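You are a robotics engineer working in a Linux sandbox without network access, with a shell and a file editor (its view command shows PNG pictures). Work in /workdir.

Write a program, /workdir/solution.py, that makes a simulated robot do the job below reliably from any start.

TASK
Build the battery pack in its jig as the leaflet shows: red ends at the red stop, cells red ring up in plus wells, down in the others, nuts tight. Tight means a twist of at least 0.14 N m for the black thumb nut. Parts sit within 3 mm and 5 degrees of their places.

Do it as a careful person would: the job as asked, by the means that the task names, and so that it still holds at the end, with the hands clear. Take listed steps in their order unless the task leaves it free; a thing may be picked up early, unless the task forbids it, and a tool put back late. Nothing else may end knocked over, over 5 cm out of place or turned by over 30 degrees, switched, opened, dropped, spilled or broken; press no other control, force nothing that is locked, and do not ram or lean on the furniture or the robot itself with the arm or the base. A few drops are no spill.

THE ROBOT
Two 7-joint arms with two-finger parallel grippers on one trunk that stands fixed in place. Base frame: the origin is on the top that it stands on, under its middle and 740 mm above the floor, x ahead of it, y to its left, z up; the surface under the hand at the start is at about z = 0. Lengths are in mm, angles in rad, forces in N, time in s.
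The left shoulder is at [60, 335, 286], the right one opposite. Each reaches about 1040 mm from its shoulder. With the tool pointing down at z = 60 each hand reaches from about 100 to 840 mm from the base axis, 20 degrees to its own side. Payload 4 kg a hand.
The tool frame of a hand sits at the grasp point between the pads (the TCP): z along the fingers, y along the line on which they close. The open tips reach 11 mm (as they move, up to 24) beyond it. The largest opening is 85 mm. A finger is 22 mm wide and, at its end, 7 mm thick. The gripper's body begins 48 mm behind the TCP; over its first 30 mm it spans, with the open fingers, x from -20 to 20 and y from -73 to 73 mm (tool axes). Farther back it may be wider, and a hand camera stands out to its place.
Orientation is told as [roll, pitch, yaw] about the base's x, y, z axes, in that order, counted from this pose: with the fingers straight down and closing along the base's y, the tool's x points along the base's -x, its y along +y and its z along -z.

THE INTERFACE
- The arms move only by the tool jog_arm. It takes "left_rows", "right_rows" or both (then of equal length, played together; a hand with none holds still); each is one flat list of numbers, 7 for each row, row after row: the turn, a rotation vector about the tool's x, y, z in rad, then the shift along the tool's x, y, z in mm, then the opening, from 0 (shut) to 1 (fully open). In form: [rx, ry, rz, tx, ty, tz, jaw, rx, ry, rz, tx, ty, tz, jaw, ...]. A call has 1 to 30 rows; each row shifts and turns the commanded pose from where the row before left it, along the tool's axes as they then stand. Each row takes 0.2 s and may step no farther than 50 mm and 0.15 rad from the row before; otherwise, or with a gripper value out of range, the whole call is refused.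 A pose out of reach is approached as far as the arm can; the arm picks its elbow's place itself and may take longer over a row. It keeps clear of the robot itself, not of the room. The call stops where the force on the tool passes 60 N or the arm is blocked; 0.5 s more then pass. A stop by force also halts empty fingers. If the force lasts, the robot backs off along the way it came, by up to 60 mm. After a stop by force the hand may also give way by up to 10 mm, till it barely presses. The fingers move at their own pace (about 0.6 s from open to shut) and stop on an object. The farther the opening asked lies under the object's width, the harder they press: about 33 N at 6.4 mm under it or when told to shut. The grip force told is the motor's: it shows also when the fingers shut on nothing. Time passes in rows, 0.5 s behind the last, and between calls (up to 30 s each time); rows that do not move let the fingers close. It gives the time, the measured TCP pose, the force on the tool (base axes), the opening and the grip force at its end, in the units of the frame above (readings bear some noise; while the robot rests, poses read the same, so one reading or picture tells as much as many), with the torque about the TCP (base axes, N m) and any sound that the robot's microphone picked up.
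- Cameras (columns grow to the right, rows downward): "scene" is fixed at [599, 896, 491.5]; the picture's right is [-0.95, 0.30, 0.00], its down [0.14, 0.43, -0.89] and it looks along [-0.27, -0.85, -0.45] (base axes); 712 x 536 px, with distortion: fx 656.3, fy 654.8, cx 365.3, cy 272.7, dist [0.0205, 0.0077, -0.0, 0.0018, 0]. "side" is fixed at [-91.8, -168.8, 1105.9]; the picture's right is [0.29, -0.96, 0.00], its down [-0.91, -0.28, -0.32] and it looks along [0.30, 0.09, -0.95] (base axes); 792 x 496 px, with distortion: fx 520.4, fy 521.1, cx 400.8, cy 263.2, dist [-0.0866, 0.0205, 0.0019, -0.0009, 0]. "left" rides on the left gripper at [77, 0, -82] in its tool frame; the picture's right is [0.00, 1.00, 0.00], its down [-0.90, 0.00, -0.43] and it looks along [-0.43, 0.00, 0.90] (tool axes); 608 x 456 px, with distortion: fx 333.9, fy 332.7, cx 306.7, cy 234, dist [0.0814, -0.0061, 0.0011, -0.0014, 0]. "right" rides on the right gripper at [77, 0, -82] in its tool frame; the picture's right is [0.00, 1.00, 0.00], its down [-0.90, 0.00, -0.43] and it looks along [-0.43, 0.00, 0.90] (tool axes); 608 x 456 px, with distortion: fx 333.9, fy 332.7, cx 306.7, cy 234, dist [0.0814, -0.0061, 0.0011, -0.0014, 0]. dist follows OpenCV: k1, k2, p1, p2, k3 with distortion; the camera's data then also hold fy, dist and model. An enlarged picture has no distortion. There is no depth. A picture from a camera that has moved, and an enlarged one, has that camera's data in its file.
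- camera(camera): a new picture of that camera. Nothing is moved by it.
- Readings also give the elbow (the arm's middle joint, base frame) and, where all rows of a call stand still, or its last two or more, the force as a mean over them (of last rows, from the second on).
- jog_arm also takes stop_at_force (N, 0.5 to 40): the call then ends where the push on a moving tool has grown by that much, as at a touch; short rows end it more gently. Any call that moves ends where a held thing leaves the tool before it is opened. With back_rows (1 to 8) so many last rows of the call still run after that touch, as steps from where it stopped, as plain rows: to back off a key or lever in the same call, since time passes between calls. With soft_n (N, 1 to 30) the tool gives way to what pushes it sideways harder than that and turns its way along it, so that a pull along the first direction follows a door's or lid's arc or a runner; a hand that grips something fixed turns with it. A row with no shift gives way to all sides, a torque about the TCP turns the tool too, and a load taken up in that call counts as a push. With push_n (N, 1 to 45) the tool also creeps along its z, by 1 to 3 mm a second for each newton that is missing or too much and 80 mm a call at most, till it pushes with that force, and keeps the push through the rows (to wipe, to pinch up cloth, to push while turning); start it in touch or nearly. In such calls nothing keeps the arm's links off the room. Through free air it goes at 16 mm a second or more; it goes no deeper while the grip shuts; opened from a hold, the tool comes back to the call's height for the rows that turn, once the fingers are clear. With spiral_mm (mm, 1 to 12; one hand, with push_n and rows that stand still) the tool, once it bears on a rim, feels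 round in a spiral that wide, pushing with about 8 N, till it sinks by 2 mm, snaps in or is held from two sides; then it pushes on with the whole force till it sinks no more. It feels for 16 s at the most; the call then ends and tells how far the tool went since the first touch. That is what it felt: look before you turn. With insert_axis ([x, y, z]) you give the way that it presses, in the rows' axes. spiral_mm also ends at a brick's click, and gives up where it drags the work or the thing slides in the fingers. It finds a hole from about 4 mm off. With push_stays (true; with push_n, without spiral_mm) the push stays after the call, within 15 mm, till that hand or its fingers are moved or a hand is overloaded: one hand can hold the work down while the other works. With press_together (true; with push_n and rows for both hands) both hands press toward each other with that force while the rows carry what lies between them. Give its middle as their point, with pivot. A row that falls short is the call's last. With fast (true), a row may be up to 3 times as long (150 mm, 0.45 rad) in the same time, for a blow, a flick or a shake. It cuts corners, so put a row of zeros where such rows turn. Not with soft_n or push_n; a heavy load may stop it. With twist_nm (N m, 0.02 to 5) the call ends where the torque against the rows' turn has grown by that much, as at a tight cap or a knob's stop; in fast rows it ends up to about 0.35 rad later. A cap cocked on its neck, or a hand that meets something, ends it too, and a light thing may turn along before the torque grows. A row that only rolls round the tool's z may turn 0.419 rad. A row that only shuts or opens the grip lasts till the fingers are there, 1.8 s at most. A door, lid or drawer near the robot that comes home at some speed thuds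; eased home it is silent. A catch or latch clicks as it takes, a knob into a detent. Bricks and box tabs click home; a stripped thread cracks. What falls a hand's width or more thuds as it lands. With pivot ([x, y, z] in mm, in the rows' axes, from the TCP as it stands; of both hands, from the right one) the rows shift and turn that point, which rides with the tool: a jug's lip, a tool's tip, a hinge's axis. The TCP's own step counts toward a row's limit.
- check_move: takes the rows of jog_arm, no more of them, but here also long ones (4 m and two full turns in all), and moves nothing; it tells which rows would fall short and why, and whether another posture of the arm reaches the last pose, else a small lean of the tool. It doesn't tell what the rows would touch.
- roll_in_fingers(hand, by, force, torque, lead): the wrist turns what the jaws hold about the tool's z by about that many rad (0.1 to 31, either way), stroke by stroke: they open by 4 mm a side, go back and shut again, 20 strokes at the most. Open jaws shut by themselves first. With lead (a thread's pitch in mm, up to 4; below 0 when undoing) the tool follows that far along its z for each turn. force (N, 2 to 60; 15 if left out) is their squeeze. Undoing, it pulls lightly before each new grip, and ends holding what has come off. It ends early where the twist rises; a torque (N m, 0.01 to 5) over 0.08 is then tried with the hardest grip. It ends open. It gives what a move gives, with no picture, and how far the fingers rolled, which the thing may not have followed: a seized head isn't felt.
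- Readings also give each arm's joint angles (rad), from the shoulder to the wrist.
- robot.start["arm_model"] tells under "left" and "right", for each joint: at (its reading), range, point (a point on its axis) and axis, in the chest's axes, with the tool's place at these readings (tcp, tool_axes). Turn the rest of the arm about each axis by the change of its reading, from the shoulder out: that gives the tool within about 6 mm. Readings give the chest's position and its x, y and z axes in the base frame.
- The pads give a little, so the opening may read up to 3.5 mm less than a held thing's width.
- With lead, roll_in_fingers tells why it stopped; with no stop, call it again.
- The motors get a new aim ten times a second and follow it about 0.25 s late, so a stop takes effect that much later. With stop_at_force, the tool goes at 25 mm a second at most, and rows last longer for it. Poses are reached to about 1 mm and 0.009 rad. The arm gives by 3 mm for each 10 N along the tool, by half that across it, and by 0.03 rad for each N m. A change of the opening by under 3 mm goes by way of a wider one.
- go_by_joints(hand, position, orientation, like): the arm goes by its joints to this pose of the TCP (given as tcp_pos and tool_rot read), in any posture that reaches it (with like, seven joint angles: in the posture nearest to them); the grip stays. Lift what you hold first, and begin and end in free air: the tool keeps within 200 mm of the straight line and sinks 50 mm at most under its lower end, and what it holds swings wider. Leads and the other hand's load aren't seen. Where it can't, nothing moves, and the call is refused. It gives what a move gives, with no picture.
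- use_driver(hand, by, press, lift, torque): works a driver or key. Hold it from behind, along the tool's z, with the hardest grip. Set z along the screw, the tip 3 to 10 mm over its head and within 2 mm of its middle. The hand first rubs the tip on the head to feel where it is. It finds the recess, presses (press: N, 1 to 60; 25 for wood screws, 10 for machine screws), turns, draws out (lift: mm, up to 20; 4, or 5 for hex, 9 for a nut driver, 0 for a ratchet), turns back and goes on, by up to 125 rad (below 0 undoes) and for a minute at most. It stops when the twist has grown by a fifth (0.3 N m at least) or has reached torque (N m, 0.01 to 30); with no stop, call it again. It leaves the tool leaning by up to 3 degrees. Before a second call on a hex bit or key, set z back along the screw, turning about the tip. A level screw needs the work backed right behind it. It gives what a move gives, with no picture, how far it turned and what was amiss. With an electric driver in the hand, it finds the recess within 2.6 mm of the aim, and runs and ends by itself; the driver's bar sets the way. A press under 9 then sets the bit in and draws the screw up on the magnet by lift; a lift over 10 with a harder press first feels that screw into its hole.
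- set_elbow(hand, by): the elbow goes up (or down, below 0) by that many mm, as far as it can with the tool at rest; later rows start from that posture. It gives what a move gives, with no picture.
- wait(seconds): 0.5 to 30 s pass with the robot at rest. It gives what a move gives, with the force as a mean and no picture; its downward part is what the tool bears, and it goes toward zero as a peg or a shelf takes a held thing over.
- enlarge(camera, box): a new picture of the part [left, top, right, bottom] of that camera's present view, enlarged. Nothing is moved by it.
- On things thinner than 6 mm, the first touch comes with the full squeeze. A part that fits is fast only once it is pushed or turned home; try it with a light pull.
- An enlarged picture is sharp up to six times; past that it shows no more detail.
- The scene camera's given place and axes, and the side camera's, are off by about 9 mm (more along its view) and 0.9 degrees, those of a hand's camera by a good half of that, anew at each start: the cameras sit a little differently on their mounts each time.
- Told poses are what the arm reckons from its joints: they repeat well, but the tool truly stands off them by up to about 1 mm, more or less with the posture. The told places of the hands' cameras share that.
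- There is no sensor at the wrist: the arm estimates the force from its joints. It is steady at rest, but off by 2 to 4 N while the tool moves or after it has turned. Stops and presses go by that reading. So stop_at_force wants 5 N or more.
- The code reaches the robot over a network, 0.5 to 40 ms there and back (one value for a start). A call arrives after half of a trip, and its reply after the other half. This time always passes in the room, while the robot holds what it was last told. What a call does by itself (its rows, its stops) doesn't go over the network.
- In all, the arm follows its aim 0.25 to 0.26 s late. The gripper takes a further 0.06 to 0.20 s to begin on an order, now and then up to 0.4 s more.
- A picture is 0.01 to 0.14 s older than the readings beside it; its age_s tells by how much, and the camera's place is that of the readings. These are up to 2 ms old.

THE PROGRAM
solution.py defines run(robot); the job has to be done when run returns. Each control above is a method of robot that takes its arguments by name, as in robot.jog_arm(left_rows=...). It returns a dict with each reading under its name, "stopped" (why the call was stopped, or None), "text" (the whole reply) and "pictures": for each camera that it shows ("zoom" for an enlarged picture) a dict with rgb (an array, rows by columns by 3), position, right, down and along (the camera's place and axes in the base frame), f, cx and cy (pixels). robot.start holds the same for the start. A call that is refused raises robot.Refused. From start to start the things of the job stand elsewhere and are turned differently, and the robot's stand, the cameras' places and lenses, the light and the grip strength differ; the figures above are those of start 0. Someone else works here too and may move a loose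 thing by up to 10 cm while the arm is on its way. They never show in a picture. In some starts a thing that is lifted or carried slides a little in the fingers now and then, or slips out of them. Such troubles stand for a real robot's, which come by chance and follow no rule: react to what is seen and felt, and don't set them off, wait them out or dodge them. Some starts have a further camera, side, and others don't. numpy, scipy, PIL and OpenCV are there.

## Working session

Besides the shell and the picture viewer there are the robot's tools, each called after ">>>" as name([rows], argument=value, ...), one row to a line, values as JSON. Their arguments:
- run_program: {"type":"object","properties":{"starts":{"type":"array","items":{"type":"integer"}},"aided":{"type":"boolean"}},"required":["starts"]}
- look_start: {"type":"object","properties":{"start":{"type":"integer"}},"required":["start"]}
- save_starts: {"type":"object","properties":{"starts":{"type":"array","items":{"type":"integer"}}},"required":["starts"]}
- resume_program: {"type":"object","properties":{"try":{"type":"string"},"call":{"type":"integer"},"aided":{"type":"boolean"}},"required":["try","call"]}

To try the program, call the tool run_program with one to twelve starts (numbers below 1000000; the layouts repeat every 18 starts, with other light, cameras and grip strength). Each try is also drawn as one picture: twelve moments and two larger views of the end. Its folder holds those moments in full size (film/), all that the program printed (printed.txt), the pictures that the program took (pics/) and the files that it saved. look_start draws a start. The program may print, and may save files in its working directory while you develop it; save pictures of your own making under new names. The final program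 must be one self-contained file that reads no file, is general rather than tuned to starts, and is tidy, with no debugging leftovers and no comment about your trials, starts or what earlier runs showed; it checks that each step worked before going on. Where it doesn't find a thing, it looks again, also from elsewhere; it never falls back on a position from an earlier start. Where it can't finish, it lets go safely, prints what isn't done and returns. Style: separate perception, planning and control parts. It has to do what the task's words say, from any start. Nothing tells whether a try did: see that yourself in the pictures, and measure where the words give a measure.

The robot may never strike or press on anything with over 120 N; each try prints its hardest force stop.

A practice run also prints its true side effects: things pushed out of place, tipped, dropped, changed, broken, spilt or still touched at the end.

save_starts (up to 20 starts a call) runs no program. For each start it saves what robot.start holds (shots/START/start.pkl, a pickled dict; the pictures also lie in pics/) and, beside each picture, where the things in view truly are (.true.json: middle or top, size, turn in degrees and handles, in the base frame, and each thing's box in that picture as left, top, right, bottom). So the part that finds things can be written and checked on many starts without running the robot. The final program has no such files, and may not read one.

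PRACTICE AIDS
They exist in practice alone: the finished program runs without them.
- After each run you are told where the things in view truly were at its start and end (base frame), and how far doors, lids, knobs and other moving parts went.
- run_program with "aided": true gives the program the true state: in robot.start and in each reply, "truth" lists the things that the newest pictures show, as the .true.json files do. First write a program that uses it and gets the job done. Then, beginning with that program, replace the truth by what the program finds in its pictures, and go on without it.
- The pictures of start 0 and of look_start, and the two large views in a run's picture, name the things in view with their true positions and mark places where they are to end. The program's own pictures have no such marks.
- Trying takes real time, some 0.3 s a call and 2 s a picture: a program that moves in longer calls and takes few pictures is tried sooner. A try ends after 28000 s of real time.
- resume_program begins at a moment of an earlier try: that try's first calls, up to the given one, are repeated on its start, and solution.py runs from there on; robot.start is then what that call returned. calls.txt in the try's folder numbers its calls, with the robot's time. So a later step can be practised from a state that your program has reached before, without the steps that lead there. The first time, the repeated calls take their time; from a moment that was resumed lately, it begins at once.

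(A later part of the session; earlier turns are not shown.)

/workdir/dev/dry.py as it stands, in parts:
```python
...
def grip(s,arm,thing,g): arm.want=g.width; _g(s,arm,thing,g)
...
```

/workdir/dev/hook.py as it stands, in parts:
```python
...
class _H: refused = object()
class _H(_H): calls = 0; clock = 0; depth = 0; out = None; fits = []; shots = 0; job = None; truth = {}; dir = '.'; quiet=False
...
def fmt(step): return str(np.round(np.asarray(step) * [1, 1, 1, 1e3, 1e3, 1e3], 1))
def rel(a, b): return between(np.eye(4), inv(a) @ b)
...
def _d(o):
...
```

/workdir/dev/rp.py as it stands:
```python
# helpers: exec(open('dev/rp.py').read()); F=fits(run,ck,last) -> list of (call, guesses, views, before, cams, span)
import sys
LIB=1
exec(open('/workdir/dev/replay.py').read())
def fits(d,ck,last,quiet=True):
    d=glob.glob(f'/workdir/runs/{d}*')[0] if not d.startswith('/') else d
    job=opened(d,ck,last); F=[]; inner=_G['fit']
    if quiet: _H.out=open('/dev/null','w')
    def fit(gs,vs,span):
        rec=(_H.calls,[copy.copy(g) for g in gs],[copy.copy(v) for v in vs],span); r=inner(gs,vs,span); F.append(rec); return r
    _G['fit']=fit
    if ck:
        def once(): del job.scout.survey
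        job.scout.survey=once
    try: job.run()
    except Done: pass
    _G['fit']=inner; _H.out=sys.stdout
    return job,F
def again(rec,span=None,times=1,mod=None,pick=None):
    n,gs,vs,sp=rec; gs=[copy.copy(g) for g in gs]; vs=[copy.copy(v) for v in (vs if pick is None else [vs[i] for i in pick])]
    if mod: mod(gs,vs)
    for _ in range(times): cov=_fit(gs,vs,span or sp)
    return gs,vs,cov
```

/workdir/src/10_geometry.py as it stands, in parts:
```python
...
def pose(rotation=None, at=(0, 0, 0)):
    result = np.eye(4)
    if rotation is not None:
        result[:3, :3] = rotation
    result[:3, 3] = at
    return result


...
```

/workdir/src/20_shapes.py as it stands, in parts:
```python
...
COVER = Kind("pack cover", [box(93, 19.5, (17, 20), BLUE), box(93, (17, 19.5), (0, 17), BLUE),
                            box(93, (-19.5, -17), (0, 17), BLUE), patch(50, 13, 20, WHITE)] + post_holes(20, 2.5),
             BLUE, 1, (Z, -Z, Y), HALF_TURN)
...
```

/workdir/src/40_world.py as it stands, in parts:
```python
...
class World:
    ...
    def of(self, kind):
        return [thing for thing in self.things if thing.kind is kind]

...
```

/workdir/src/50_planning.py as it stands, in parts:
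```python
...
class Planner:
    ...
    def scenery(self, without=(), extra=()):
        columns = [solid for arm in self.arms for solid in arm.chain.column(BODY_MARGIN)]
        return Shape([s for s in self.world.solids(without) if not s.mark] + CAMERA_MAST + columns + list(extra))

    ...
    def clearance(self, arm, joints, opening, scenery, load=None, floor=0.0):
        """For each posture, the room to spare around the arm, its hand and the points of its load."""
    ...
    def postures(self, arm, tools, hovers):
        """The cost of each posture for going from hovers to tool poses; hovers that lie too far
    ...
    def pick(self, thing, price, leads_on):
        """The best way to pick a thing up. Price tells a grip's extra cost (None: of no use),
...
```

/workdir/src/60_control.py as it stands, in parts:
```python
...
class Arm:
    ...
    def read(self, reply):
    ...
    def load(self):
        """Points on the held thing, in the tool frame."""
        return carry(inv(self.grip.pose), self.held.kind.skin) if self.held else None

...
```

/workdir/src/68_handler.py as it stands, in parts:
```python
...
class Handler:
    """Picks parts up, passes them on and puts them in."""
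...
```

View /workdir/tmp/a.png

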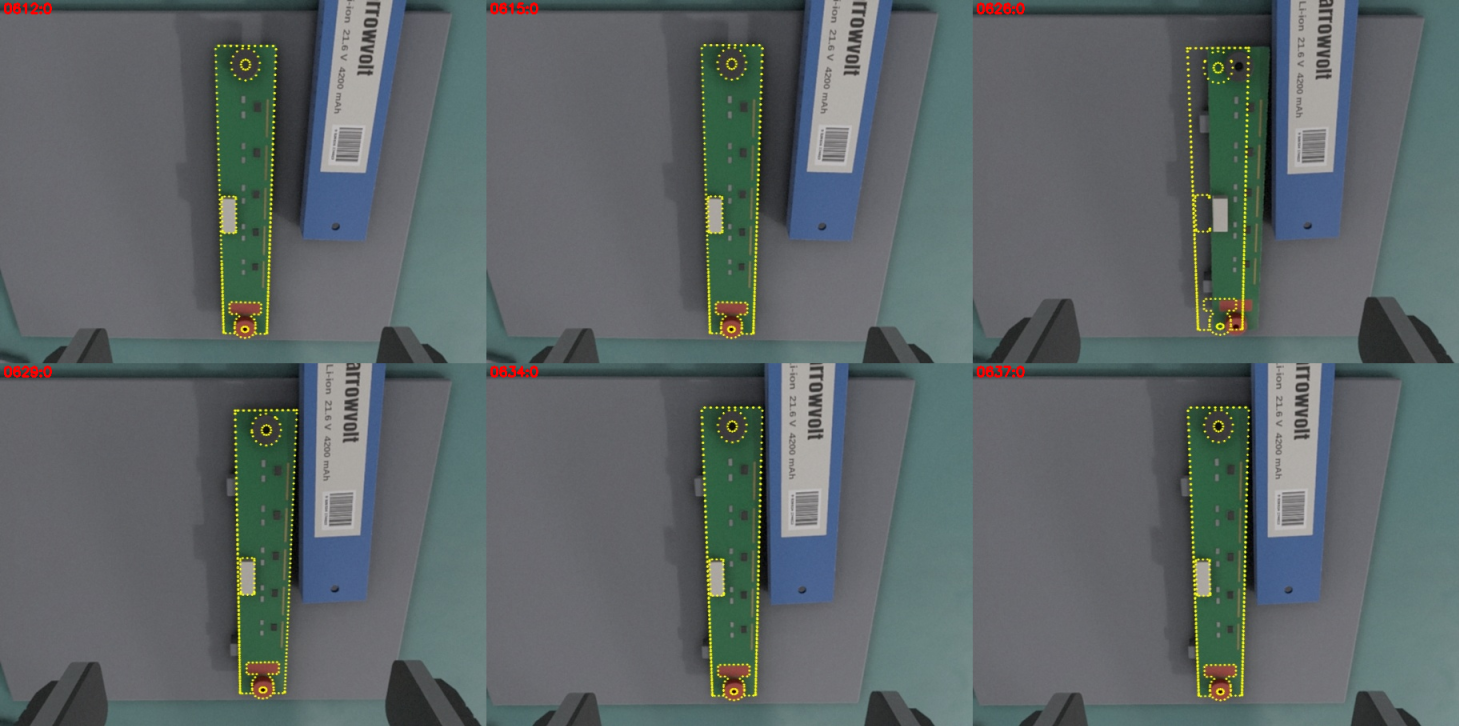

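```bash
cd /workdir; cat > dev/calls.py <<'E'
# python3 dev/calls.py RUN first last
import pickle,numpy as np,sys,glob
f=open(glob.glob(f'/workdir/runs/{sys.argv[1]}*')[0]+'/calls.pkl','rb'); a,b=map(int,sys.argv[2:4])
while True:
    try: n,name,k,r=pickle.load(f)
    except EOFError: break
    if n>b: break
    if n>=a and name!='enlarge':
        if isinstance(r,str): print(n,name,'REFUSED',r[:200]); continue
        s=k.get('hand') or ('left' if 'left_rows' in k else 'right' if 'right_rows' in k else None)
        kk={x:(np.round(np.reshape(y,(-1,7)),2).tolist()[:1]+[len(y)//7] if 'rows' in x else y) for x,y in k.items() if x not in('like','orientation','position')}
        print(n,'%.1f'%r['clock'],name,*[f'{x}={y}' for x,y in kk.items()])
        for s in [s] if s else []: print('       ',r[s+'_tcp_pos'],r[s+'_tool_rot'],'F',r[s+'_force'],'w',r[s+'_gripper_width'],r[s+'_gripper_force'],(r['stopped'] or '')[:70])
E
python3 dev/calls.py 022_start29 613 622; python3 dev/calls.py 022_start29 637 641; cat src/50_planning.py | sed -n 1,200p
```

```text
613 935.3 jog_arm right_rows=[[-0.01, -0.0, 0.0, -0.46, -0.59, 34.97, 1.0], 2]
        [194.7, -629.1, 93.8] [0.0, -0.005, 1.913] F [1.8, 2.0, -1.2] w 85.1 0.0 
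614 936.4 wait seconds=0.5
616 938.0 jog_arm right_rows=[[0.0, 0.0, 0.0, 0.0, 0.0, 0.0, 0.63], 1]
        [194.6, -629.1, 94.2] [0.0, -0.003, 1.913] F [2.2, 1.8, -1.2] w 54.3 0.1 
617 938.7 jog_arm right_rows=[[-0.0, 0.0, -0.0, 0.97, -0.43, 30.74, 0.63], 1]
        [195.2, -630.2, 62.9] [0.0, -0.005, 1.911] F [1.1, 0.3, 1.0] w 54.3 0.0 
618 940.5 jog_arm right_rows=[[-0.0, 0.0, -0.0, -0.04, -0.04, 3.91, 0.63], 6] stop_at_force=10
        [194.9, -628.9, 40.2] [-0.004, 0.003, 1.914] F [-0.2, 2.2, -0.2] w 54.3 0.0 
619 942.1 jog_arm right_rows=[[0.0, 0.0, 0.0, 0.0, 0.0, 0.0, 0.0], 1]
        [196.2, -631.2, 44.2] [-0.002, 0.005, 1.916] F [1.5, 0.0, 10.0] w 8.4 26.4 
620 943.8 jog_arm right_rows=[[0.0, 0.0, 0.0, 0.0, 0.0, 0.0, 0.64], 1]
        [196.2, -631.3, 44.7] [0.0, 0.006, 1.916] F [0.4, 0.7, 0.1] w 54.3 0.4 
621 949.0 jog_arm right_rows=[[0.0, 0.0, 0.0, 0.09, 0.0, -14.43, 0.64], 8] stop_at_force=25
        [194.9, -630.2, 155.4] [0.0, 0.006, 1.916] F [0.6, 1.3, 0.3] w 54.3 0.0 
622 950.1 jog_arm right_rows=[[0.0, 0.0, 0.0, 0.0, 0.0, 0.0, 1.0], 1]
        [194.9, -630.2, 155.3] [0.0, 0.006, 1.916] F [0.7, 1.4, 0.6] w 85.1 0.1 
638 966.4 jog_arm right_rows=[[0.0, 0.0, 0.0, 0.0, 0.0, 0.0, 0.54], 1]
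        [184.9, -635.0, 96.4] [-0.009, 0.002, 1.925] F [0.1, -0.1, 0.2] w 46.5 0.0 
639 967.1 jog_arm right_rows=[[-0.01, -0.0, 0.0, 0.44, -0.4, 30.11, 0.54], 1]
        [186.3, -635.3, 66.3] [0.003, -0.002, 1.916] F [0.2, -0.1, -0.3] w 46.5 0.1 
640 969.4 jog_arm right_rows=[[0.0, 0.0, -0.0, -0.03, 0.07, 3.43, 0.54], 7] stop_at_force=10
        [184.9, -636.0, 47.1] [0.007, -0.002, 1.925] F [-0.8, 1.3, 1.5] w 46.5 0.6 stopped in row 7 (right hand): the force on the tool changed by as muc
641 974.5 jog_arm right_rows=[[0.0, 0.0, 0.0, -0.03, 0.0, -14.33, 0.54], 8] stop_at_force=25
        [184.9, -635.6, 161.2] [0.004, 0.0, 1.925] F [1.7, -1.3, 1.6] w 46.5 0.0 
# =============================================================================
# Planning: postures, clearance, routes, viewpoints and ways to handle a part
# =============================================================================

CLUTTER_TOP = 125.0          # no part reaches this high, wherever it may have been moved to
MAX_LEAN = 0.86              # of the tool from the vertical, near the table
NEAR = 55.0                  # the last stretch to a part, along which the hand goes straight
BODY_MARGIN = 6.0            # more room round the robot's own body, short of which it stops by itself


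def lean_of(tools):
    return arc(-tools[..., 2, 2])


def above(tools, heights, slanted=False):
    """Poses over tool poses, such that the way down passes between the pads: upright, or along the fingers."""
    upright = unit(Z - tools[..., 2, 1:2] * tools[..., :3, 1])
    along = tools[..., :3, 2] / np.minimum(tools[..., 2, 2:3], -0.5)
    result = tools.copy()
    result[..., :3, 3] += np.where(np.asarray(slanted)[..., None], along, upright) * np.asarray(heights)[..., None]
    return result


class Chain:
    """An arm's kinematics. At zero readings it points up, its joints turning about z and y by turns."""
    SWIVELS = np.array([0.0, 0.35, -0.35, 0.75, -0.75, 1.15, -1.15])

    def __init__(self, model, chest):
        self.low, self.high = np.array(model["range"], float).T
        points, axes = carry(chest, model["point"]), unit(model["axis"]) @ chest[:3, :3].T
        tool = chest @ pose(Rotation.from_matrix(np.transpose(model["tool_axes"])).as_matrix(), model["tcp"])
        for j in reversed(range(7)):
            back = shift(points[j]) @ turn(axes[j], -model["at"][j]) @ shift(-points[j])
            points[j + 1:], axes[j + 1:] = carry(back, points[j + 1:]), axes[j + 1:] @ back[:3, :3].T
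            tool = back @ tool
        self.signs = np.sign(axes.sum(1))
        self.points, self.tool = np.vstack([points, tool[:3, 3]]), tool[:3, :3]
        self.shoulder = np.r_[points[0, :2], points[1, 2]]

    def forward(self, joints):
        """Elbows, wrists and tool poses for joint angles (last axis)."""
        angles = np.asarray(joints) * self.signs
        rotation, places = np.eye(3), [self.points[0]]
        for j, link in enumerate(np.diff(self.points, axis=0)):
            rotation = rotation @ spins(2 - j % 2, angles[..., j])
            places.append(places[-1] + rotation @ link)
        tools = np.zeros(angles.shape[:-1] + (4, 4))
        tools[..., :3, :3], tools[..., :3, 3], tools[..., 3, 3] = rotation @ self.tool, places[7], 1
        return places[3], places[5], tools

    def solve(self, tools):
        """Joint angles of several postures for each tool pose, and how strained each is (inf: impossible)."""
        upper, fore = np.diff(self.points[[1, 3, 5], 2])
        out, back = self.points[2, 1] - self.points[0, 1], self.points[5, 1] - self.points[2, 1]
        wrists = tools[:, :3, 3] - tools[:, :3, 2] * (self.points[7, 2] - self.points[5, 2]) - self.shoulder
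        level, rise = np.hypot(wrists[:, :1], wrists[:, 1:2]), wrists[:, 2:]
        swivel = np.broadcast_to(self.SWIVELS, (len(tools), len(self.SWIVELS)))
        aside = 0.0
        for _ in range(3):
            squares = level ** 2 + rise ** 2 - upper ** 2 - fore ** 2 - back ** 2 - out ** 2 - 2 * out * aside
            elbow = arc(squares / (2 * upper * fore) + 0 * swivel)
            aside = fore * np.sin(elbow) * np.sin(swivel) + back * np.cos(swivel)
        ahead = fore * np.sin(elbow) * np.cos(swivel) - back * np.sin(swivel)
        skew = np.arcsin(np.clip((aside + out) / level, -1, 1))
        first = wrap(np.arctan2(wrists[:, 1:2], wrists[:, :1]) - skew)
        second = np.arctan2(level * np.cos(skew), rise) - np.arctan2(ahead, upper + fore * np.cos(elbow))
        forearm = spins(2, first) @ spins(1, second) @ spins(2, swivel) @ spins(1, elbow)
        rest = np.swapaxes(forearm, -1, -2) @ tools[:, None, :3, :3] @ self.tool.T
        joints = self.signs * np.stack([first, second, swivel, elbow, np.arctan2(rest[..., 1, 2], rest[..., 0, 2]),
                                        arc(rest[..., 2, 2]),
                                        np.arctan2(rest[..., 2, 1], -rest[..., 2, 0])], -1)
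        joints = np.concatenate([joints, wrap(joints * [1, 1, 1, 1, 1, -1, 1] + [0, 0, 0, 0, PI, 0, PI])], 1)
        slack = np.minimum(joints - self.low, self.high - joints) - [0.2, 0.1, 0.2, 0.04, 0.2, 0.05, 0.2]
        slack[..., 3] = np.minimum(slack[..., 3], joints[..., 3] - 0.25)
        strain = (np.abs(joints) @ [0.1, 0, 0.7, 0, 0.25, 0, 0.03] + 2 * np.maximum(0.3 - slack, 0).sum(-1)
                  + 4 * np.maximum(0.4 - np.abs(joints[..., 5]), 0))
        possible = (slack > 0).all(-1) & np.tile(np.abs(skew) < 1.2, 2)
        return joints, np.where(possible, strain, np.inf)

    def solids(self, joints, opening):
        elbow, wrist, tool = self.forward(joints)
        links = [(self.shoulder, elbow, 55), (elbow, wrist, 50), (wrist, carry(tool, -195 * Z), 46)]
        return placed(tool, hand_solids(opening)) + [rod(a - 40 * unit(b - a), b + 5 * unit(b - a), radius, WHITE)
                                                     for a, b, radius in links]

    def column(self, swell=0.0):
        x, y, z = self.shoulder
        return [peg(x, y, (0, z + 50), 48 + swell, WHITE), box((x - 64 - swell, x), (y - 24, y + 24), (0, 110), WHITE)]


@dataclass
class Reach:
    """How an arm comes to a tool pose: by joints to a hover, then along straight lines by way of near."""
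    arm: "Arm"
    tool: np.ndarray
    near: np.ndarray
    hover: np.ndarray
    postures: np.ndarray             # from the tool pose up to the hover
    opening: float
    cost: float = 0.0


@dataclass
class Pick:
    thing: "Thing"
    twin: np.ndarray
    grip: Grip
    slanted: bool
    posture: int
    reach: Reach = None


@dataclass
class Handover:
    """Where the giver holds a part out, and how the taker comes to its grip."""
    give: Reach
    take: Reach
    grip: Grip


class Planner:
    def __init__(self, world, arms):
        self.world, self.arms = world, arms
        self.whim, self.random, self.tried = 0.0, np.random.default_rng(0), []

    def cheapest(self, costs, attempt, patience):
        """Tries the candidates in order of their least cost, and returns the best result.
        After setbacks a whim shuffles the order, so that another way is tried."""
        costs = costs + self.whim * self.random.random(len(costs))
        best = None
        for index in np.argsort(costs)[:patience]:
            if not costs[index] < (best[0] - 0.15 if best else np.inf):
                break
            found = attempt(index)
            if found and (not best or costs[index] + found[0] < best[0]):
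                best = costs[index] + found[0], found[1]

    def other(self, arm):
        return next(a for a in self.arms if a is not arm)

    def fixtures(self):
        return CAMERA_MAST + [solid for arm in self.arms for solid in arm.chain.column()]

    def scenery(self, without=(), extra=()):
        columns = [solid for arm in self.arms for solid in arm.chain.column(BODY_MARGIN)]
        return Shape([s for s in self.world.solids(without) if not s.mark] + CAMERA_MAST + columns + list(extra))

    # ---- clearance ----

    def clearance(self, arm, joints, opening, scenery, load=None, floor=0.0):
        """For each posture, the room to spare around the arm, its hand and the points of its load."""
        probes, wants = hand_probes(round(opening))
        if load is not None:
            probes, wants = np.vstack([probes, load]), np.r_[wants, np.zeros(len(load))]
        wants = np.r_[wants, np.full(17, 62.0)]
        result = []
        for elbow, wrist, tool in zip(*arm.chain.forward(np.reshape(joints, (-1, 7)))):
            hand = carry(tool, probes)
            limbs = np.vstack([np.linspace(arm.chain.shoulder, elbow, 10)[4:], np.linspace(elbow, wrist, 8)[1:],
                               np.linspace(wrist, carry(tool, -190 * Z), 5)[1:]])
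            points = np.vstack([hand, limbs])
            gaps = np.r_[scenery.distance(hand, 45.0), scenery.distance(limbs, 100.0)]
            gaps = np.minimum(gaps, np.minimum(points[:, 2] - floor, self.world.inside(points)))
            result.append((gaps - wants).min())
        return np.array(result)

    def postures(self, arm, tools, hovers):
        """The cost of each posture for going from hovers to tool poses; hovers that lie too far
        out are drawn in, and poses that have been tried in this step cost more."""
        (low, low_strain), (high, high_strain) = arm.chain.solve(tools), arm.chain.solve(hovers)
        hovers = hovers.copy()
        for _ in range(3):
            far = np.isfinite(low_strain).any(1) & np.isinf(low_strain + high_strain).all(1)
            if far.any():
                hovers[far, :3, 3] += 40 * unit((arm.chain.shoulder - hovers[far, :3, 3]) * [1, 1, 0])
                high[far], high_strain[far] = arm.chain.solve(hovers[far])
        costs = (low_strain + high_strain) / 2 + 0.06 * np.abs(high - arm.joints).sum(-1)
        for old in (reach.tool for reach in self.tried if reach.arm is arm):
            costs[(np.linalg.norm(tools[:, :3, 3] - old[:3, 3], axis=1) < 12)
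                  & ((tools[:, :3, :3] * old[:3, :3]).sum((1, 2)) > 1 + 2 * math.cos(0.2))] += 0.8
        return hovers, low, np.where(np.abs(high - low).max(-1) < 1.1, costs, np.inf)

    def reach(self, arm, tool, near, hover, posture, opening):
        """The way through these poses in one of the arm's postures, or None where it can't be followed."""
        poses = [moved(tool, between(tool, near) * share) for share in (0.02, 0.17, 0.4, 0.7)]
        poses += [moved(near, between(near, hover) * share) for share in (0, 0.33, 0.67, 1)]
        joints, strain = arm.chain.solve(np.array(poses))
        return Reach(arm, tool, near, hover, joints[:, posture], opening) if strain[:, posture].max() < np.inf else None

    def room(self, reach, scenery):
        """The room along a reach, or None where the hand would bump."""
        if self.clearance(reach.arm, reach.postures[0], reach.opening, scenery)[0] < 0.1:
            return None
        rooms = self.clearance(reach.arm, reach.postures[1:], reach.opening, scenery)
        return rooms.min() if rooms.min() > 1.0 and rooms[-1] > 6 else None

    def lifts(self, reach, kind, grip, scenery):
        """Whether a held part has room on the upper part of a reach."""
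        points = np.vstack([carry(tool @ inv(grip.pose), kind.skin)
```

```bash
cd /workdir; sed -n 200,285p src/50_planning.py; sed -n 350,470p src/50_planning.py; sed -n 1,60p src/20_shapes.py
```

```text
        points = np.vstack([carry(tool @ inv(grip.pose), kind.skin)
                            for tool in reach.arm.chain.forward(reach.postures[5:])[2]])
        return scenery.distance(points).min() > 1.0

    def crowds(self, arm, postures):
        """Whether the other arm stands too near to these postures."""
        other = Shape(self.other(arm).solids())
        return self.clearance(arm, postures, FULL_OPENING, other, arm.load(), -99.0).min() < 35

    # ---- routes ----

    def home(self, arm):
        """A folded posture, high and as far to the arm's own side as the room allows."""
        side = np.sign(arm.chain.shoulder[1])
        bearings = side * np.radians(np.arange(80, -41, -10))
        tools = np.array([shift(arm.chain.shoulder * [1, 1, 0] + 330 * ray_of(b) + 400 * Z)
                          @ turn(Z, b + PI) @ pose(DOWN) for b in bearings])
        joints = arm.chain.solve(tools)[0][:, 0]
        rooms = self.clearance(arm, joints, FULL_OPENING, self.scenery())
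        return joints[np.argmax(np.minimum(rooms, 25))]

    def route(self, arm, goal, thorough=False):
        """Postures to pass on the way to goal, or None."""
        scenery = self.scenery(extra=self.other(arm).solids() + self.other(arm).cargo())
        start, load, floor = arm.joints, arm.load(), self.world.floor
        ends = [min(8.0, room - 1.5) for room in self.clearance(arm, [start, goal], arm.opening, scenery, load, floor)]

        def clear(a, b):
            places = arm.chain.forward(np.linspace(a, b, 8))[2]
            travel = sum(norm(between(p, q) * np.repeat((1, 150), 3)) for p, q in itertools.pairwise(places))
            shares = np.linspace(0, 1, int(travel / 30) + 3)
            for share in shares[np.argsort(np.abs(shares - 0.5))]:
                wanted = min([8.0] + [room for end, room in zip((start, goal), ends)
                                      for tip, gone in ((a, share), (b, 1 - share))
                                      if tip is end and gone * travel < 120 - 6 * min(room, 0)])
                if self.clearance(arm, a + share * (b - a), arm.opening, scenery, load, floor)[0] < wanted:
                    return False
            return True

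        def raised(joints, height):
            tool = arm.chain.forward(joints)[2]
            inward = unit((arm.chain.shoulder - tool[:3, 3]) * [1, 1, 0])
            for pull in (0, 60, 140):
                options, strain = arm.chain.solve((shift(height * Z + pull * inward) @ tool)[None])
                change = np.where(np.isfinite(strain[0]), np.abs(options[0] - joints).max(1), np.inf)
                if change.min() < 1.3:
                    return options[0, change.argmin()]
            return joints

        middles = [[], [(start + goal) / 2]] + [[np.r_[share * start[0] + (1 - share) * goal[0], arm.home[1:6],
                                                       (start[6] + goal[6]) / 2]] for share in (0.5, 1, 0)]
        for middle, height in itertools.product(middles, (0, 50, 130, 240)):
            vias = [raised(via, height) for via in middle if height or len(middle) == 1]
            for ways in ([vias], [vias, [raised(start, height)] + vias + [raised(goal, height)]])[height > 0]:
                if all(clear(a, b) for a, b in itertools.pairwise([start] + ways + [goal])):
                    return ways + [goal]
        return self.explore(arm, goal, clear) if thorough else None

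    def explore(self, arm, goal, clear):
        """A route through random postures, grown from both of its ends."""
        trees = [[(arm.joints, [arm.joints])], [(goal, [goal])]]
        for attempt in range(500):
            growing, waiting = trees[attempt % 2], trees[1 - attempt % 2]
            blend = self.random.dirichlet((1, 1, 1)) @ [arm.joints, goal, np.r_[goal[0], arm.home[1:]]]
            aim = np.clip(blend + self.random.normal(size=7) * [0.6, 0.35, 0.3, 0.5, 0.5, 0.5, 0.4],
                          arm.chain.low + 0.25, arm.chain.high - 0.25)
            node, path = min(growing, key=lambda entry: norm(entry[0] - aim))
            step = node + (aim - node) * min(1.0, 0.8 / norm(aim - node))
            if step[3] > 0.3 and clear(node, step):
                growing.append((step, path + [step]))
                node, rest = min(waiting, key=lambda entry: norm(entry[0] - step))
                if clear(step, node):
                    ways = (path + [step] + rest[::-1])[::1 - 2 * (attempt % 2)]
                    for k in reversed(range(1, len(ways) - 1)):
                        if clear(ways[k - 1], ways[k + 1]):
                            del ways[k]
                    return ways[1:]
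        return None

    # ---- looking ----

    def lookout(self, spots, least):
        """An arm and its joint angles for a picture from high up of at least so many spots, or None."""
        options = []
        for arm in self.arms:
            bearings = np.sign(arm.chain.shoulder[1]) * np.radians(np.arange(-90, 136, 15))
        if lean_of(tools[0]) > (0.12 if kind is NUT else 0.62):
            return None
        rise = CLUTTER_TOP + 20 - carry(seat, kind.skin)[:, 2].min()
        hovers, low, costs = self.postures(arm, tools, shift(0, 0, max(rise, slot.entry + 30)) @ tools)
        costs += 1.5 * np.abs(tools[:, :3, 1] @ seat[:3, 0])[:, None]
        if kind is NUT:
            costs += 0.4 * np.abs(low[..., 6])
        scenery = self.scenery(without, self.other(arm).parked())

        def attempt(t):
            reach = self.reach(arm, tools[t], shift(0, 0, slot.entry + 22) @ tools[t], hovers[t], costs[t].argmin(),
                               grip.width + 8)
            room = reach and self.room(reach, scenery)
            twinned = Grip(kind.twins[t] @ grip.pose, grip.width)
            return room and self.lifts(reach, kind, twinned, scenery) and (0.05 * max(0, 8 - room), reach)

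        return self.cheapest(costs.min(1), attempt, 12)

    def handover(self, giver, grip, slot, without=()):
        """How the other arm takes a part over in a grip that suits its slot, or None."""
        kind, seat, taker = slot.kind, self.world.seat(slot), self.other(giver)
        giving = Shape(placed(grip.pose, hand_solids(grip.width) + hand_solids(grip.width + 14)))
        options = []
        for wanted in (g for g in kind.grips if lean_of(seat @ g.pose) < 0.01):
            probes, wants = hand_probes(round(wanted.width + 20))
            for twin in kind.twins[::3] if kind.round else kind.twins:
                taking = twin @ wanted.pose
                if all((giving.distance(carry(taking @ shift(-back * Z), probes)) - wants).min() > 3
                       for back in (0, 20, 45)):
                    options.append((wanted.cost + abs(taking[:3, 1] @ grip.pose[:3, 1]), taking, wanted))
        options.sort(key=lambda option: option[0])
        options = [o for o in options[:4] if self.put(taker, Grip(o[1], o[2].width), slot, without)]
        if not options:
            return None

        toward = np.sign(giver.chain.shoulder[1]) * PI / 2
        turns = [turn(Z, toward + swerve) @ turn(Y, PI / 2 + dip) @ turn(Z, roll) for swerve, dip, roll in
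                 itertools.product((0, -0.5, 0.5), (0, 0.5, 0.9, 1.3), np.arange(8) * PI / 4)]
        places = [np.array(p, float) for p in itertools.product((260, 340, 420, 500), (0, -110, 110), (215, 280, 350))]
        places = sorted(places, key=lambda p: p[2] / 150 + abs(p[1]) / 300
                        + 0.02 * max(0, 130 - norm((p - seat[:3, 3])[:2])))
        scenery = self.scenery(without)
        for place in places:
            takes = np.array([shift(place) @ t for t in turns for _ in options])
            gives = takes @ np.array([inv(taking) @ grip.pose for _ in turns for _, taking, _ in options])
            hovers, _, costs = self.postures(taker, takes, takes @ shift(-70 * Z))
            aways, _, strain = self.postures(giver, gives, gives @ shift(-70 * Z))
            totals = costs.min(1) + strain.min(1) + np.tile([o[0] for o in options], len(turns))

            def attempt(t):
                _, taking, wanted = options[t % len(options)]
                take = self.reach(taker, takes[t], takes[t] @ shift(-40 * Z), hovers[t], costs[t].argmin(),
                                  wanted.width + 20)
                give = self.reach(giver, gives[t], gives[t] @ shift(-40 * Z), aways[t], strain[t].argmin(),
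                                  grip.width + 16)
                if not (take and give):
                    return None
                limbs = giver.chain.solids(give.postures[0], grip.width)[-3:]
                rooms = (self.clearance(reach.arm, reach.postures[::7], FULL_OPENING, shape, None, CLUTTER_TOP).min()
                         for reach, shape in ((give, scenery), (take, scenery), (take, Shape(limbs))))
                return all(room > 15 for room in rooms) and (0, Handover(give, take, Grip(taking, wanted.width)))

            found = self.cheapest(np.where(totals < 5, totals, np.inf), attempt, 15)
            if found:
                return found
        return None

    def best_rest(self, kind, grip):
        """The most nearly upright rest that a part in that grip can be set down in: its rank, which
        side is up, and by how much the part must lean so that the tool does not."""
        ups = [Z] + [twin[:3, :3] @ up for up in kind.ups[1:] for twin in kind.twins]
        for up in sorted(ups, key=lambda u: (-round(u[2]), u @ grip.pose[:3, 2])):
            excess = arc(-up @ grip.pose[:3, 2]) - MAX_LEAN
            if excess < (0.3 if kind in (LINK, NUT) else 0):
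                return 1 - round(up[2]), up, max(excess, 0)
        return 3, None, None

    def set_down(self, arm, kind, grip, without=()):
        """How an arm puts a part on a free spot of the table, where both arms can reach it if may be."""
        _, up, excess = self.best_rest(kind, grip)
        if up is None:
            return None
        lying = kind.resting(up)
        along = (lying @ grip.pose)[:3, 2]
        lying = turn(unit(np.cross(along, -Z)), excess) @ lying
        bodies = np.vstack([carry(lying, kind.skin), carry(lying @ grip.pose, hand_probes(round(grip.width))[0])])
        lying = shift(0, 0, 0.3 - bodies[:, 2].min()) @ lying

        scenery = self.scenery(without, self.other(arm).parked())
        spots, jig = self.world.table_points(70.0), self.world.of(JIG)[0].middle
        spots = spots[(self.world.inside(spots) > 150) & (np.linalg.norm(spots - jig, axis=1) < 600)]
        half = kind.size / 2 - 15 if kind.size > 100 else 0
        yaws = np.arange(12) * PI / 6
        rooms = np.array([np.min([scenery.distance(spots + step * half * ray_of(yaw) + 5 * Z, 90.0) + wanted
                                  for step, wanted in ((-1, 22), (-0.5, 12), (0, 0), (0.5, 12), (1, 22))], 0)
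                          for yaw in yaws[:6]] * 2).T
        spans = np.array([np.linalg.norm((spots - a.chain.shoulder)[:, :2], axis=1) for a in self.arms])
        awkward = np.minimum(np.maximum(np.abs(spans - 480) - 160, 0) / 30, 2).sum(0)
        costs = (awkward + np.linalg.norm(spots - jig, axis=1) / 500)[:, None] + np.maximum(70 - rooms, 0) / 10
        costs[(rooms < 36) | (np.abs(spans - 480).min(0) > 200)[:, None]] = np.inf
        chosen = [np.unravel_index(i, costs.shape) for i in np.argsort(costs, None)[:1500]]
        tools = np.array([shift(spots[s]) @ turn(Z, yaws[y]) @ lying @ grip.pose for s, y in chosen])
        hovers, _, strain = self.postures(arm, tools, shift(0, 0, CLUTTER_TOP + 15) @ tools)

        def attempt(t):
            reach = self.reach(arm, tools[t], shift(0, 0, NEAR) @ tools[t], hovers[t], strain[t].argmin(),
                               grip.width + 14)
            return (reach and self.clearance(arm, reach.postures, reach.opening, scenery, None, -4.0).min() > 2
                    and self.lifts(reach, kind, grip, scenery) and (0, reach))

        return self.cheapest(np.array([costs[c] for c in chosen]) + strain.min(1), attempt, 60)

    def grasp(self, arm, pick, hover, sceneries=None):
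        """How an arm reaches a pick's grip, with the widest opening that has room, or None."""
        thing, grip = pick.thing, pick.grip
        with_it, without_it = sceneries or (self.scenery(), self.scenery([thing]))
        tool = thing.pose @ pick.twin @ grip.pose
        reach = self.reach(arm, tool, above(tool, NEAR, pick.slanted), hover, pick.posture, grip.width)
        if not reach or self.clearance(arm, reach.postures[0], grip.width, without_it)[0] < 0.1:
            return None
        for extra, spare in ((0.0, 22), (0.5, 14), (1.2, 9)):
# =============================================================================
# What the robot and the things of the job look like
# =============================================================================

DOWN = np.diag([-1.0, 1.0, -1.0])                     # the tool's axes when it points down
CAMERA = shift(77, 0, -82) @ turn(Y, -0.4447) @ turn(Z, PI / 2)
CAMERA_FOCAL, CAMERA_SIZE = 334.0, np.array([608, 456])
FULL_OPENING = 85.2


def tip_reach(opening):
    """How far the finger tips stand beyond the TCP."""
    return math.sqrt(57.5 ** 2 - (opening / 2 - 5.7) ** 2) - 33.3


def finger_pad():
    """The visible end of a finger; its origin lies on the gripping face, at the tip."""
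    return [box(11.19, (0, 1.43), (-37.8, -3.7), DARK), box(11.19, (1.43, 6.5), (-37.8, -3.7), GREY),
            box(8, (0, 1.43), (-3.7, 0), DARK), box(8, (1.43, 6.5), (-3.7, 0), GREY),
            box(7.16, (6.5, 13.5), (-37.8, -8), DARK), box(7.16, (1.4, 6.5), (-38.8, -37.8), DARK)]


OPEN_FINGERS = Shape(solid for spin in (0, PI) for solid in
                     placed(turn(Z, spin) @ shift(0, 42.98, 10.74) @ turn(X, 0.0028), finger_pad()))


def hand_parts(opening):
    """The hand in the tool frame: groups of solids, each with the room that it wants around it."""
    def bar(a, b, half_width):
        a, b = np.r_[0, a], np.r_[0, b]
        along = unit(b - a)
        frame = pose(np.c_[X, np.cross(along, X), along], (a + b) / 2)
        return Solid(frame, (half_width, 6.3, norm(b - a) / 2 + 5), False, DARK)

    half, tip = opening / 2, tip_reach(opening)
    pivot = np.array([half + 7.5, tip - 44.5])
    knuckle = pivot + (18, -6.5)
    swung = 0.699 - math.atan2(pivot[0] - 13.2, pivot[1] + 77.8) - 0.119
    driver = np.array([30.6 + 31.7 * math.cos(swung), -83.8 + 31.7 * math.sin(swung)])
    pad = [box(11.2, (half, half + 6.6), (tip - 38, tip), DARK),
           box(7.2, (half + 6.6, half + 13.6), (tip - 38, tip - 6.5), DARK)]
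    linkage = [bar(pivot, knuckle, 15), bar((13.2, -77.8), pivot, 18), bar(knuckle, driver, 14)]
    body = [box(15, 24, (-70, -48), DARK), box(16, 42, (-102, -68), DARK), peg(0, 0, (-200, -101), 38, DARK),
            box((66, 99), 14, (-116, -85), DARK), box((38, 70), 7, (-128, -106), DARK),
            box((30, 80), 47, (-166, -142), WHITE), box((-55, -30), 15, (-120, -83), DARK)]
    return [(pad + placed(turn(Z, PI), pad), 0.0), (linkage + placed(turn(Z, PI), linkage), 2.5), (body, 7.0)]


def hand_solids(opening):
    return [solid for solids, _ in hand_parts(opening) for solid in solids]


@functools.lru_cache(maxsize=None)
def hand_probes(opening):
    """Points on the hand, each with the room that it wants around it."""
    groups = [(Shape(solids).skin(7.6 + 1.6 * room), room) for solids, room in hand_parts(opening)]
    return np.vstack([points for points, _ in groups]), np.concatenate([np.full(len(p), r) for p, r in groups])


CAMERA_MAST = [peg(0, 0, (0, 100), 48, GREY), box((-115, 78), 30, (88, 135), DARK), peg(0, 0, (100, 1100), 22, DARK)]
```

```bash
cd /workdir; sed -n 60,212p src/20_shapes.py
```

```text
CAMERA_MAST = [peg(0, 0, (0, 100), 48, GREY), box((-115, 78), 30, (88, 135), DARK), peg(0, 0, (100, 1100), 22, DARK)]


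@dataclass(eq=False)
class Grip:
    """The tool's pose in a part's frame, and the part's width between the pads."""
    pose: np.ndarray
    width: float
    cost: float = 0.0


@dataclass(eq=False)
class Kind:
    """A sort of thing. It is spotted by its key colour, may rest with any of ups pointing up,
    and looks the same under each of twins. Its origin is the middle of its underside."""
    name: str
    solids: list
    key: int
    count: int = 1
    ups: tuple = (Z,)
    twins: tuple = (np.eye(4),)
    round: bool = False
    grips: list = field(default_factory=list)

    def __post_init__(self):
        self.shape = Shape(self.solids)
        self.size = float(np.ptp(self.shape.skin(12), axis=0).max())
        self.skin = self.shape.skin(max(4.0, self.size / 18))
        self.surface = surface = self.shape.surface(max(3.4, self.size / 22))
        self.middle = np.average(surface.points, axis=0, weights=surface.areas)
        self.face = surface.areas.sum() / 4
        keyed = surface.areas * (surface.colours == self.key)
        self.key_area, self.key_middle = keyed.sum(), np.average(surface.points, axis=0, weights=keyed)

    def alike(self, a, b, within, angle):
        """Whether two poses look about the same."""
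        if norm(carry(a, self.middle) - carry(b, self.middle)) > within:
            return False
        if self.round:
            return a[:3, 2] @ b[:3, 2] > math.cos(angle)
        return min(norm(between(a @ twin, b)[3:]) for twin in self.twins) < angle

    def unspun(self, where):
        """The same pose; for a round thing that does not stand, with its y level and its x upward."""
        if not self.round or abs(where[2, 2]) > 0.9998:
            return where
        return where @ turn(Z, math.atan2(where[2, 1], where[2, 0]))

    def resting(self, up):
        """The pose in which it lies on z = 0 with that side up and its middle over the origin."""
        turned = pose(swing(up, Z)) @ shift(-self.middle)
        return shift(0, 0, -carry(turned, self.skin)[:, 2].min()) @ turned

    def squared(self, grip):
        """The nearest tool pose to a grip's in which both pads lie flat on the thing."""
        closing = unit(grip.pose[:3, 1] * [1, 1, 0]) if self.round else np.round(grip.pose[:3, 1])
        off = (grip.pose[:3, 3] - Z * grip.width / 2) @ closing
        return pose(swing(grip.pose[:3, 1], closing) @ grip.pose[:3, :3], grip.pose[:3, 3] - off * closing)

    def pinched(self, up, closing, width, levels, offsets=(0,), cost=0.0):
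        """Adds grips for when it rests with that side up: the tips end at levels over its
        underside, at offsets along it, with the tool upright or leaning."""
        foot = carry(inv(self.resting(up)), np.zeros(3))
        foot += closing * ((Z * width / 2 - foot) @ closing)
        for (rank, level), offset, lean, side in itertools.product(
                enumerate(levels), offsets, np.radians(np.arange(-45, 46, 15)), (1, -1)):
            z = rotation_of(closing * lean) @ -up
            x = np.cross(side * closing, z)
            tip = foot + offset * np.cross(up, closing) + up * (level + 6 * abs(math.sin(lean)))
            tip += 5 * np.sign(round(x @ up, 3)) * x
            self.grips.append(Grip(pose(np.c_[x, side * closing, z], tip - z * tip_reach(width)), width,
                                   cost + 0.5 * rank + abs(offset) / 50 + 1.5 * abs(lean)))
        return self


JIG_FLOOR = 8.0
POST_X, WELL_X, POCKET_X = 84.0, [62.5 - 25 * k for k in range(6)], [50.0, 0.0, -50.0]
THREAD_PITCH, THREAD_LENGTH = 0.7, 3.9                # a nut first sits this far over its seat
THREAD_ANGLE = 2 * PI * THREAD_LENGTH / THREAD_PITCH
NUT_TORQUES = (0.2, 0.2, 0.2, 0.2, 0.18, 0.16)        # N m, asked in turn, as the pads may slip; 0.14 is tight
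HALF_TURN = (np.eye(4), turn(Z, PI))
ANY_TURN = tuple(turn(Z, k * PI / 6) for k in range(12))
ANY_SIDE = (Z, -Z, Y, -Y)
ALONG = (0, -24, 24, -50, 50)


def post_holes(z, radius):
    return [spot((side * POST_X, 0, z), Z, radius, OTHER) for side in (1, -1)]


def end_stop(colour):
    return [box((94, 107), 23.2, (8, 24), colour), box((76.5, 94), (17, 23.2), (8, 24), colour),
            box((76.5, 94), (-23.2, -17), (8, 24), colour)]


def post(x):
    return [peg(x, 0, (36, 59.6), 3.6), peg(x, 0, (59.5, 92), 2.0), peg(x, 0, (92, 107), 2.1, WHITE)]


JIG = Kind("jig", [box(128, 42, (0, 8), GREY)] + end_stop(RED) + placed(turn(Z, PI), end_stop(WHITE)), RED)

CASE = Kind("cell case", [box((-93, 76), 16, (0, 36), DARK), box((76, 93), 16, (0, 4), DARK),
                          box((76, 93), 16, (4, 36), RED)] + post(POST_X) + post(-POST_X)
            + [spot((x, 0, 36), Z, 10.75, OTHER) for x in WELL_X]
            + [spot((x, 16 * side, 23.5), side * Y, 8.1, WHITE if k % 2 else RED)
               for k, x in enumerate(WELL_X) for side in (1, -1)], RED, ups=(Z, Y, -Y))
CASE.pinched(Z, Y, 32, (17, 23), ALONG).pinched(Y, Z, 36, (12,), ALONG).pinched(-Y, Z, 36, (12,), ALONG)

CELL = Kind("cell", [peg(0, 0, (0, 56), 10.5, MINT), peg(0, 0, (56, 70), 10.5, RED),
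                     peg(0, 0, (70, 70.5), 3.9, WHITE), spot((0, 0, 0), -Z, 8.0, OTHER)],
            RED, 6, (Z, X, -Z), ANY_TURN, True)
CELL.pinched(Z, Y, 21, (46, 53)).pinched(-Z, Y, 21, (46, 53)).pinched(X, Y, 21, (2.5, 6), (-19, 19, 0))

FRAME = Kind("cell frame", [box(93, 16, (0, 19.4), WHITE)] + post_holes(19.4, 2.45)
             + [patch((x - 20.5, x + 20.5), 7.5, 19.4, OTHER) for x in POCKET_X]
             + [spot((x, 0, 0), -Z, 10.8, OTHER) for x in WELL_X], WHITE, 1, (Z, -Z, Y), HALF_TURN)
FRAME.pinched(Z, Y, 32, (4, 9), ALONG).pinched(-Z, Y, 32, (4,), ALONG).pinched(Y, Z, 19.4, (14,), ALONG)

LINK = Kind("cell link", [box(20, 7, (0, 1.8), COPPER), box(17, 6, (1.8, 13.8), ORANGE)],
            ORANGE, 3, (Z, Y, -Z), HALF_TURN)
LINK.pinched(Z, Y, 12, (6.8,)).pinched(Z, X, 34, (6.8,), cost=1.0)
LINK.pinched(Y, X, 40, (1.5, 4)).pinched(-Z, X, 40, (1.5, 4)).pinched(-Z, Y, 14, (3,), cost=1.0)

BOARD = Kind("balance board", [box(93, 16, (0, 1.8), GREEN), peg(POST_X, 0, (1.8, 9), 7.45, RED),
                               peg(-POST_X, 0, (1.8, 9), 7.45, DARK), patch((66, 76), 11.2, 1.8, RED),
                               box(11, (-14.4, -6), (1.8, 7.5), WHITE)] + post_holes(9, 2.35), GREEN, ups=(Z, -Z))
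BOARD.pinched(Z, Y, 32, (-5, -2.5, 0.3), ALONG).pinched(-Z, Y, 32, (2,), ALONG)

COVER = Kind("pack cover", [box(93, 19.5, (17, 20), BLUE), box(93, (17, 19.5), (0, 17), BLUE),
                            box(93, (-19.5, -17), (0, 17), BLUE), patch(50, 13, 20, WHITE)] + post_holes(20, 2.5),
             BLUE, 1, (Z, -Z, Y), HALF_TURN)
COVER.pinched(Z, Y, 39, (6, 10), ALONG).pinched(-Z, Y, 39, (2,), ALONG).pinched(Y, Z, 20, (20,), ALONG)

NUT = Kind("thumb nut", [peg(0, 0, (0.45, 10.55), 9.9, DARK), peg(0, 0, (0, 11), 9.45, DARK),
                         spot((0, 0, 11), Z, 2.3, OTHER)], DARK, 2, (Z, X), ANY_TURN, True)
NUT.pinched(Z, Y, 20, (2.5, 5)).pinched(X, Y, 20, (2.5, 5))

LEAFLET = Kind("leaflet", placed(shift(0, -96, 2) @ turn(X, 1.05), [box(210, (0, 303), (-3, 0), WHITE)])
               + [box(205, (-90, 96), (0, 3), WHITE)]
               + placed(shift(0, 78, 0) @ turn(X, 1.95), [box(130, (0, 190), (0, 50), WHITE)]), WHITE)
CELL_HOLDER = Kind("cell holder", [box(140, 105, (0, 6), GREY)]
                   + [solid for x in (35, 105) for y in (-70, 0, 70)
                      for solid in (peg(x, y, (6, 22), 16, GREY), spot((x, y, 22), Z, 11.3, DARK))], GREY)
PARTS_HOLDER = Kind("parts holder", [box(145, 110, (0, 6), GREY)], GREY, twins=HALF_TURN)
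BOARD_REST = Kind("board rest", [box((x - 6, x + 6), 14, (6, 18), GREY) for x in (-54, 54)], GREY)
BIN = Kind("bin", [box(78, 56, (0, 70), ORANGE)], ORANGE)
SPOOL = Kind("wire reel", [peg(0, 0, (0, 3), 35, DARK), peg(0, 0, (3, 47), 28, BLUE),
                           peg(0, 0, (47, 50), 35, DARK)], BLUE, round=True)

PARTS = (CASE, COVER, FRAME, BOARD, CELL, LINK, NUT)
TALL, PLATES = (LEAFLET, BIN, SPOOL), (CELL_HOLDER, PARTS_HOLDER, JIG)
SEARCH_ORDER = (LEAFLET, BIN) + PLATES + (CASE, COVER, FRAME, BOARD, SPOOL, CELL, LINK, NUT)
PACK = box(93, 19.5, (8, 122))                        # the room that the finished pack takes in the jig
```

```bash
cd /workdir; sed -n 464,530p src/50_planning.py; cat > tmp/r3.py <<'E'
exec(open('dev/rp.py').read())
_ren=Handler.renewed
def ren(s,pick):
    t,r=_ren(s,pick); cov=s.world.of(COVER)[0]; b=pick.thing
    print(_H.calls,'cover',_d(cov),'in board frame',fmt(rel(b.pose,cov.pose)),'grip',pick.grip.pose[:3,3].round(1),'op',r and r.opening, 'room',r and s.plan.clearance(r.arm,r.postures[0],r.opening,s.plan.scenery([b])))
    return t,r
Handler.renewed=ren
job,F=fits('022_start29',608,640)
E
python3 tmp/r3.py
```

```text
        thing, grip = pick.thing, pick.grip
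        with_it, without_it = sceneries or (self.scenery(), self.scenery([thing]))
        tool = thing.pose @ pick.twin @ grip.pose
        reach = self.reach(arm, tool, above(tool, NEAR, pick.slanted), hover, pick.posture, grip.width)
        if not reach or self.clearance(arm, reach.postures[0], grip.width, without_it)[0] < 0.1:
            return None
        for extra, spare in ((0.0, 22), (0.5, 14), (1.2, 9)):
            reach.opening = grip.width + spare
            if room := self.room(reach, with_it):
                reach.cost = extra + 0.3 * max(0, min(6, spare / 2 - 1) - room)
                return reach if self.lifts(reach, thing.kind, Grip(inv(thing.pose) @ tool, 0), without_it) else None
        return None

    def pick(self, thing, price, leads_on):
        """The best way to pick a thing up. Price tells a grip's extra cost (None: of no use),
        and leads_on whether an arm can do what comes next with that grip."""
        kind = thing.kind
        prices = {grip: price(grip) for grip in kind.grips}
        pairs = [(twin, grip) for twin in kind.twins for grip in kind.grips if prices[grip] is not None]
        tools = thing.pose @ np.array([twin @ grip.pose for twin, grip in pairs]).reshape(-1, 4, 4)
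        tips = np.array([[x, y * (g.width / 2 + 12), tip_reach(g.width), 1] for _, g in pairs
                         for x in (-11, 11) for y in (-1, 1)]).reshape(-1, 4, 4)
        lowest = np.einsum("nj,nkj->nk", tools[:, 2], tips).min(1)
        keep = np.nonzero((lean_of(tools) < MAX_LEAN + 0.05) & (lowest > -1) & (np.abs(tools[:, 2, 1]) < 0.6))[0]
        if not len(keep):
            return None
        leaning = keep[(lean_of(tools[keep]) > 0.4) & (kind.size < 50)]
        keep, slanted = np.r_[keep, leaning], np.arange(len(keep) + len(leaning)) >= len(keep)
        tools, pairs = tools[keep], [pairs[i] for i in keep]
        heights = np.maximum(CLUTTER_TOP + 15 - np.clip(thing.skin[:, 2].min(), 0, lowest[keep]), NEAR + 30)
        solved = [self.postures(arm, tools, above(tools, heights, slanted)) for arm in self.arms]
        plain = np.array([grip.cost + prices[grip] for _, grip in pairs]) + 2 * np.abs(tools[:, 2, 1]) + 0.7 * slanted
        totals = np.array([costs.min(1) + plain for _, _, costs in solved])
        sceneries = [(self.scenery(extra=self.other(arm).parked()), self.scenery([thing])) for arm in self.arms]
        verdicts = {}

        def attempt(index):
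            a, t = divmod(index, len(tools))
            arm, (hovers, _, costs), (twin, grip) = self.arms[a], solved[a], pairs[t]
            if not verdicts.get((a, grip), True):
                return None
            pick = Pick(thing, twin, grip, slanted[t], costs[t].argmin())
            reach = pick.reach = self.grasp(arm, pick, hovers[t], sceneries[a])
            if reach and (a, grip) not in verdicts:
                verdicts[a, grip] = bool(leads_on(arm, grip))
            if reach and verdicts[a, grip]:
                extra, reach.cost = reach.cost, reach.cost + totals[a, t]
                return extra, pick
            return None

        return self.cheapest(totals.ravel(), attempt, 400)

    # ---- choosing ----

    def pick_to_put(self, thing, slot):
        def price(grip):
            lean = lean_of(self.world.seat(slot) @ grip.pose)
            return 3 * lean if lean < 0.62 else None

        return self.pick(thing, price, lambda arm, grip: self.put(arm, grip, slot, [thing]))

    def pick_to_hand_over(self, thing, slot):
        return self.pick(thing, lambda grip: 0, lambda arm, grip: self.handover(arm, grip, slot, [thing]))

    def pick_to_set_down(self, thing, _slot=None):
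        def price(grip):
            rank, up, excess = self.best_rest(thing.kind, grip)
612 cover pack cover@[ 167.1 -723.1   19.9]^0 in board frame [-78.2  57.8 -11.9  -0.5  -0.  -17.3] grip [ 0.4  0.  20.8] op 54 room [0.19]
615 cover pack cover@[ 167.1 -723.1   19.9]^0 in board frame [-77.9  58.  -12.4  -0.5  -0.3 -17.6] grip [ 0.4  0.  20.8] op 54 room [0.68]
the balance board: the fingers did not shut on the balance board
626 cover pack cover@[ 175.2 -721.1   20.1]^0 in board frame [-77.1  39.4 -11.7  -0.1  -0.1  47.7] grip [-23.6   0.   18.3] op None room None
629 cover pack cover@[ 175.2 -721.1   20.1]^0 in board frame [-76.8  39.3 -12.3  -0.   -0.5  48.8] grip [-23.6   0.   18.3] op None room None
the balance board: the balance board has to be taken in another way
634 cover pack cover@[ 175.  -720.9   19.8]^0 in board frame [-76.3  39.3 -12.2  -0.   -0.   51.7] grip [ 0.4  0.  23.6] op None room None
637 cover pack cover@[ 175.  -720.9   19.8]^0 in board frame [-76.4  39.4 -12.6  -0.1  -0.4  51.3] grip [ 0.4  0.  23.6] op 46 room [0.45]
the balance board: the fingers met something on the way to the balance board
```

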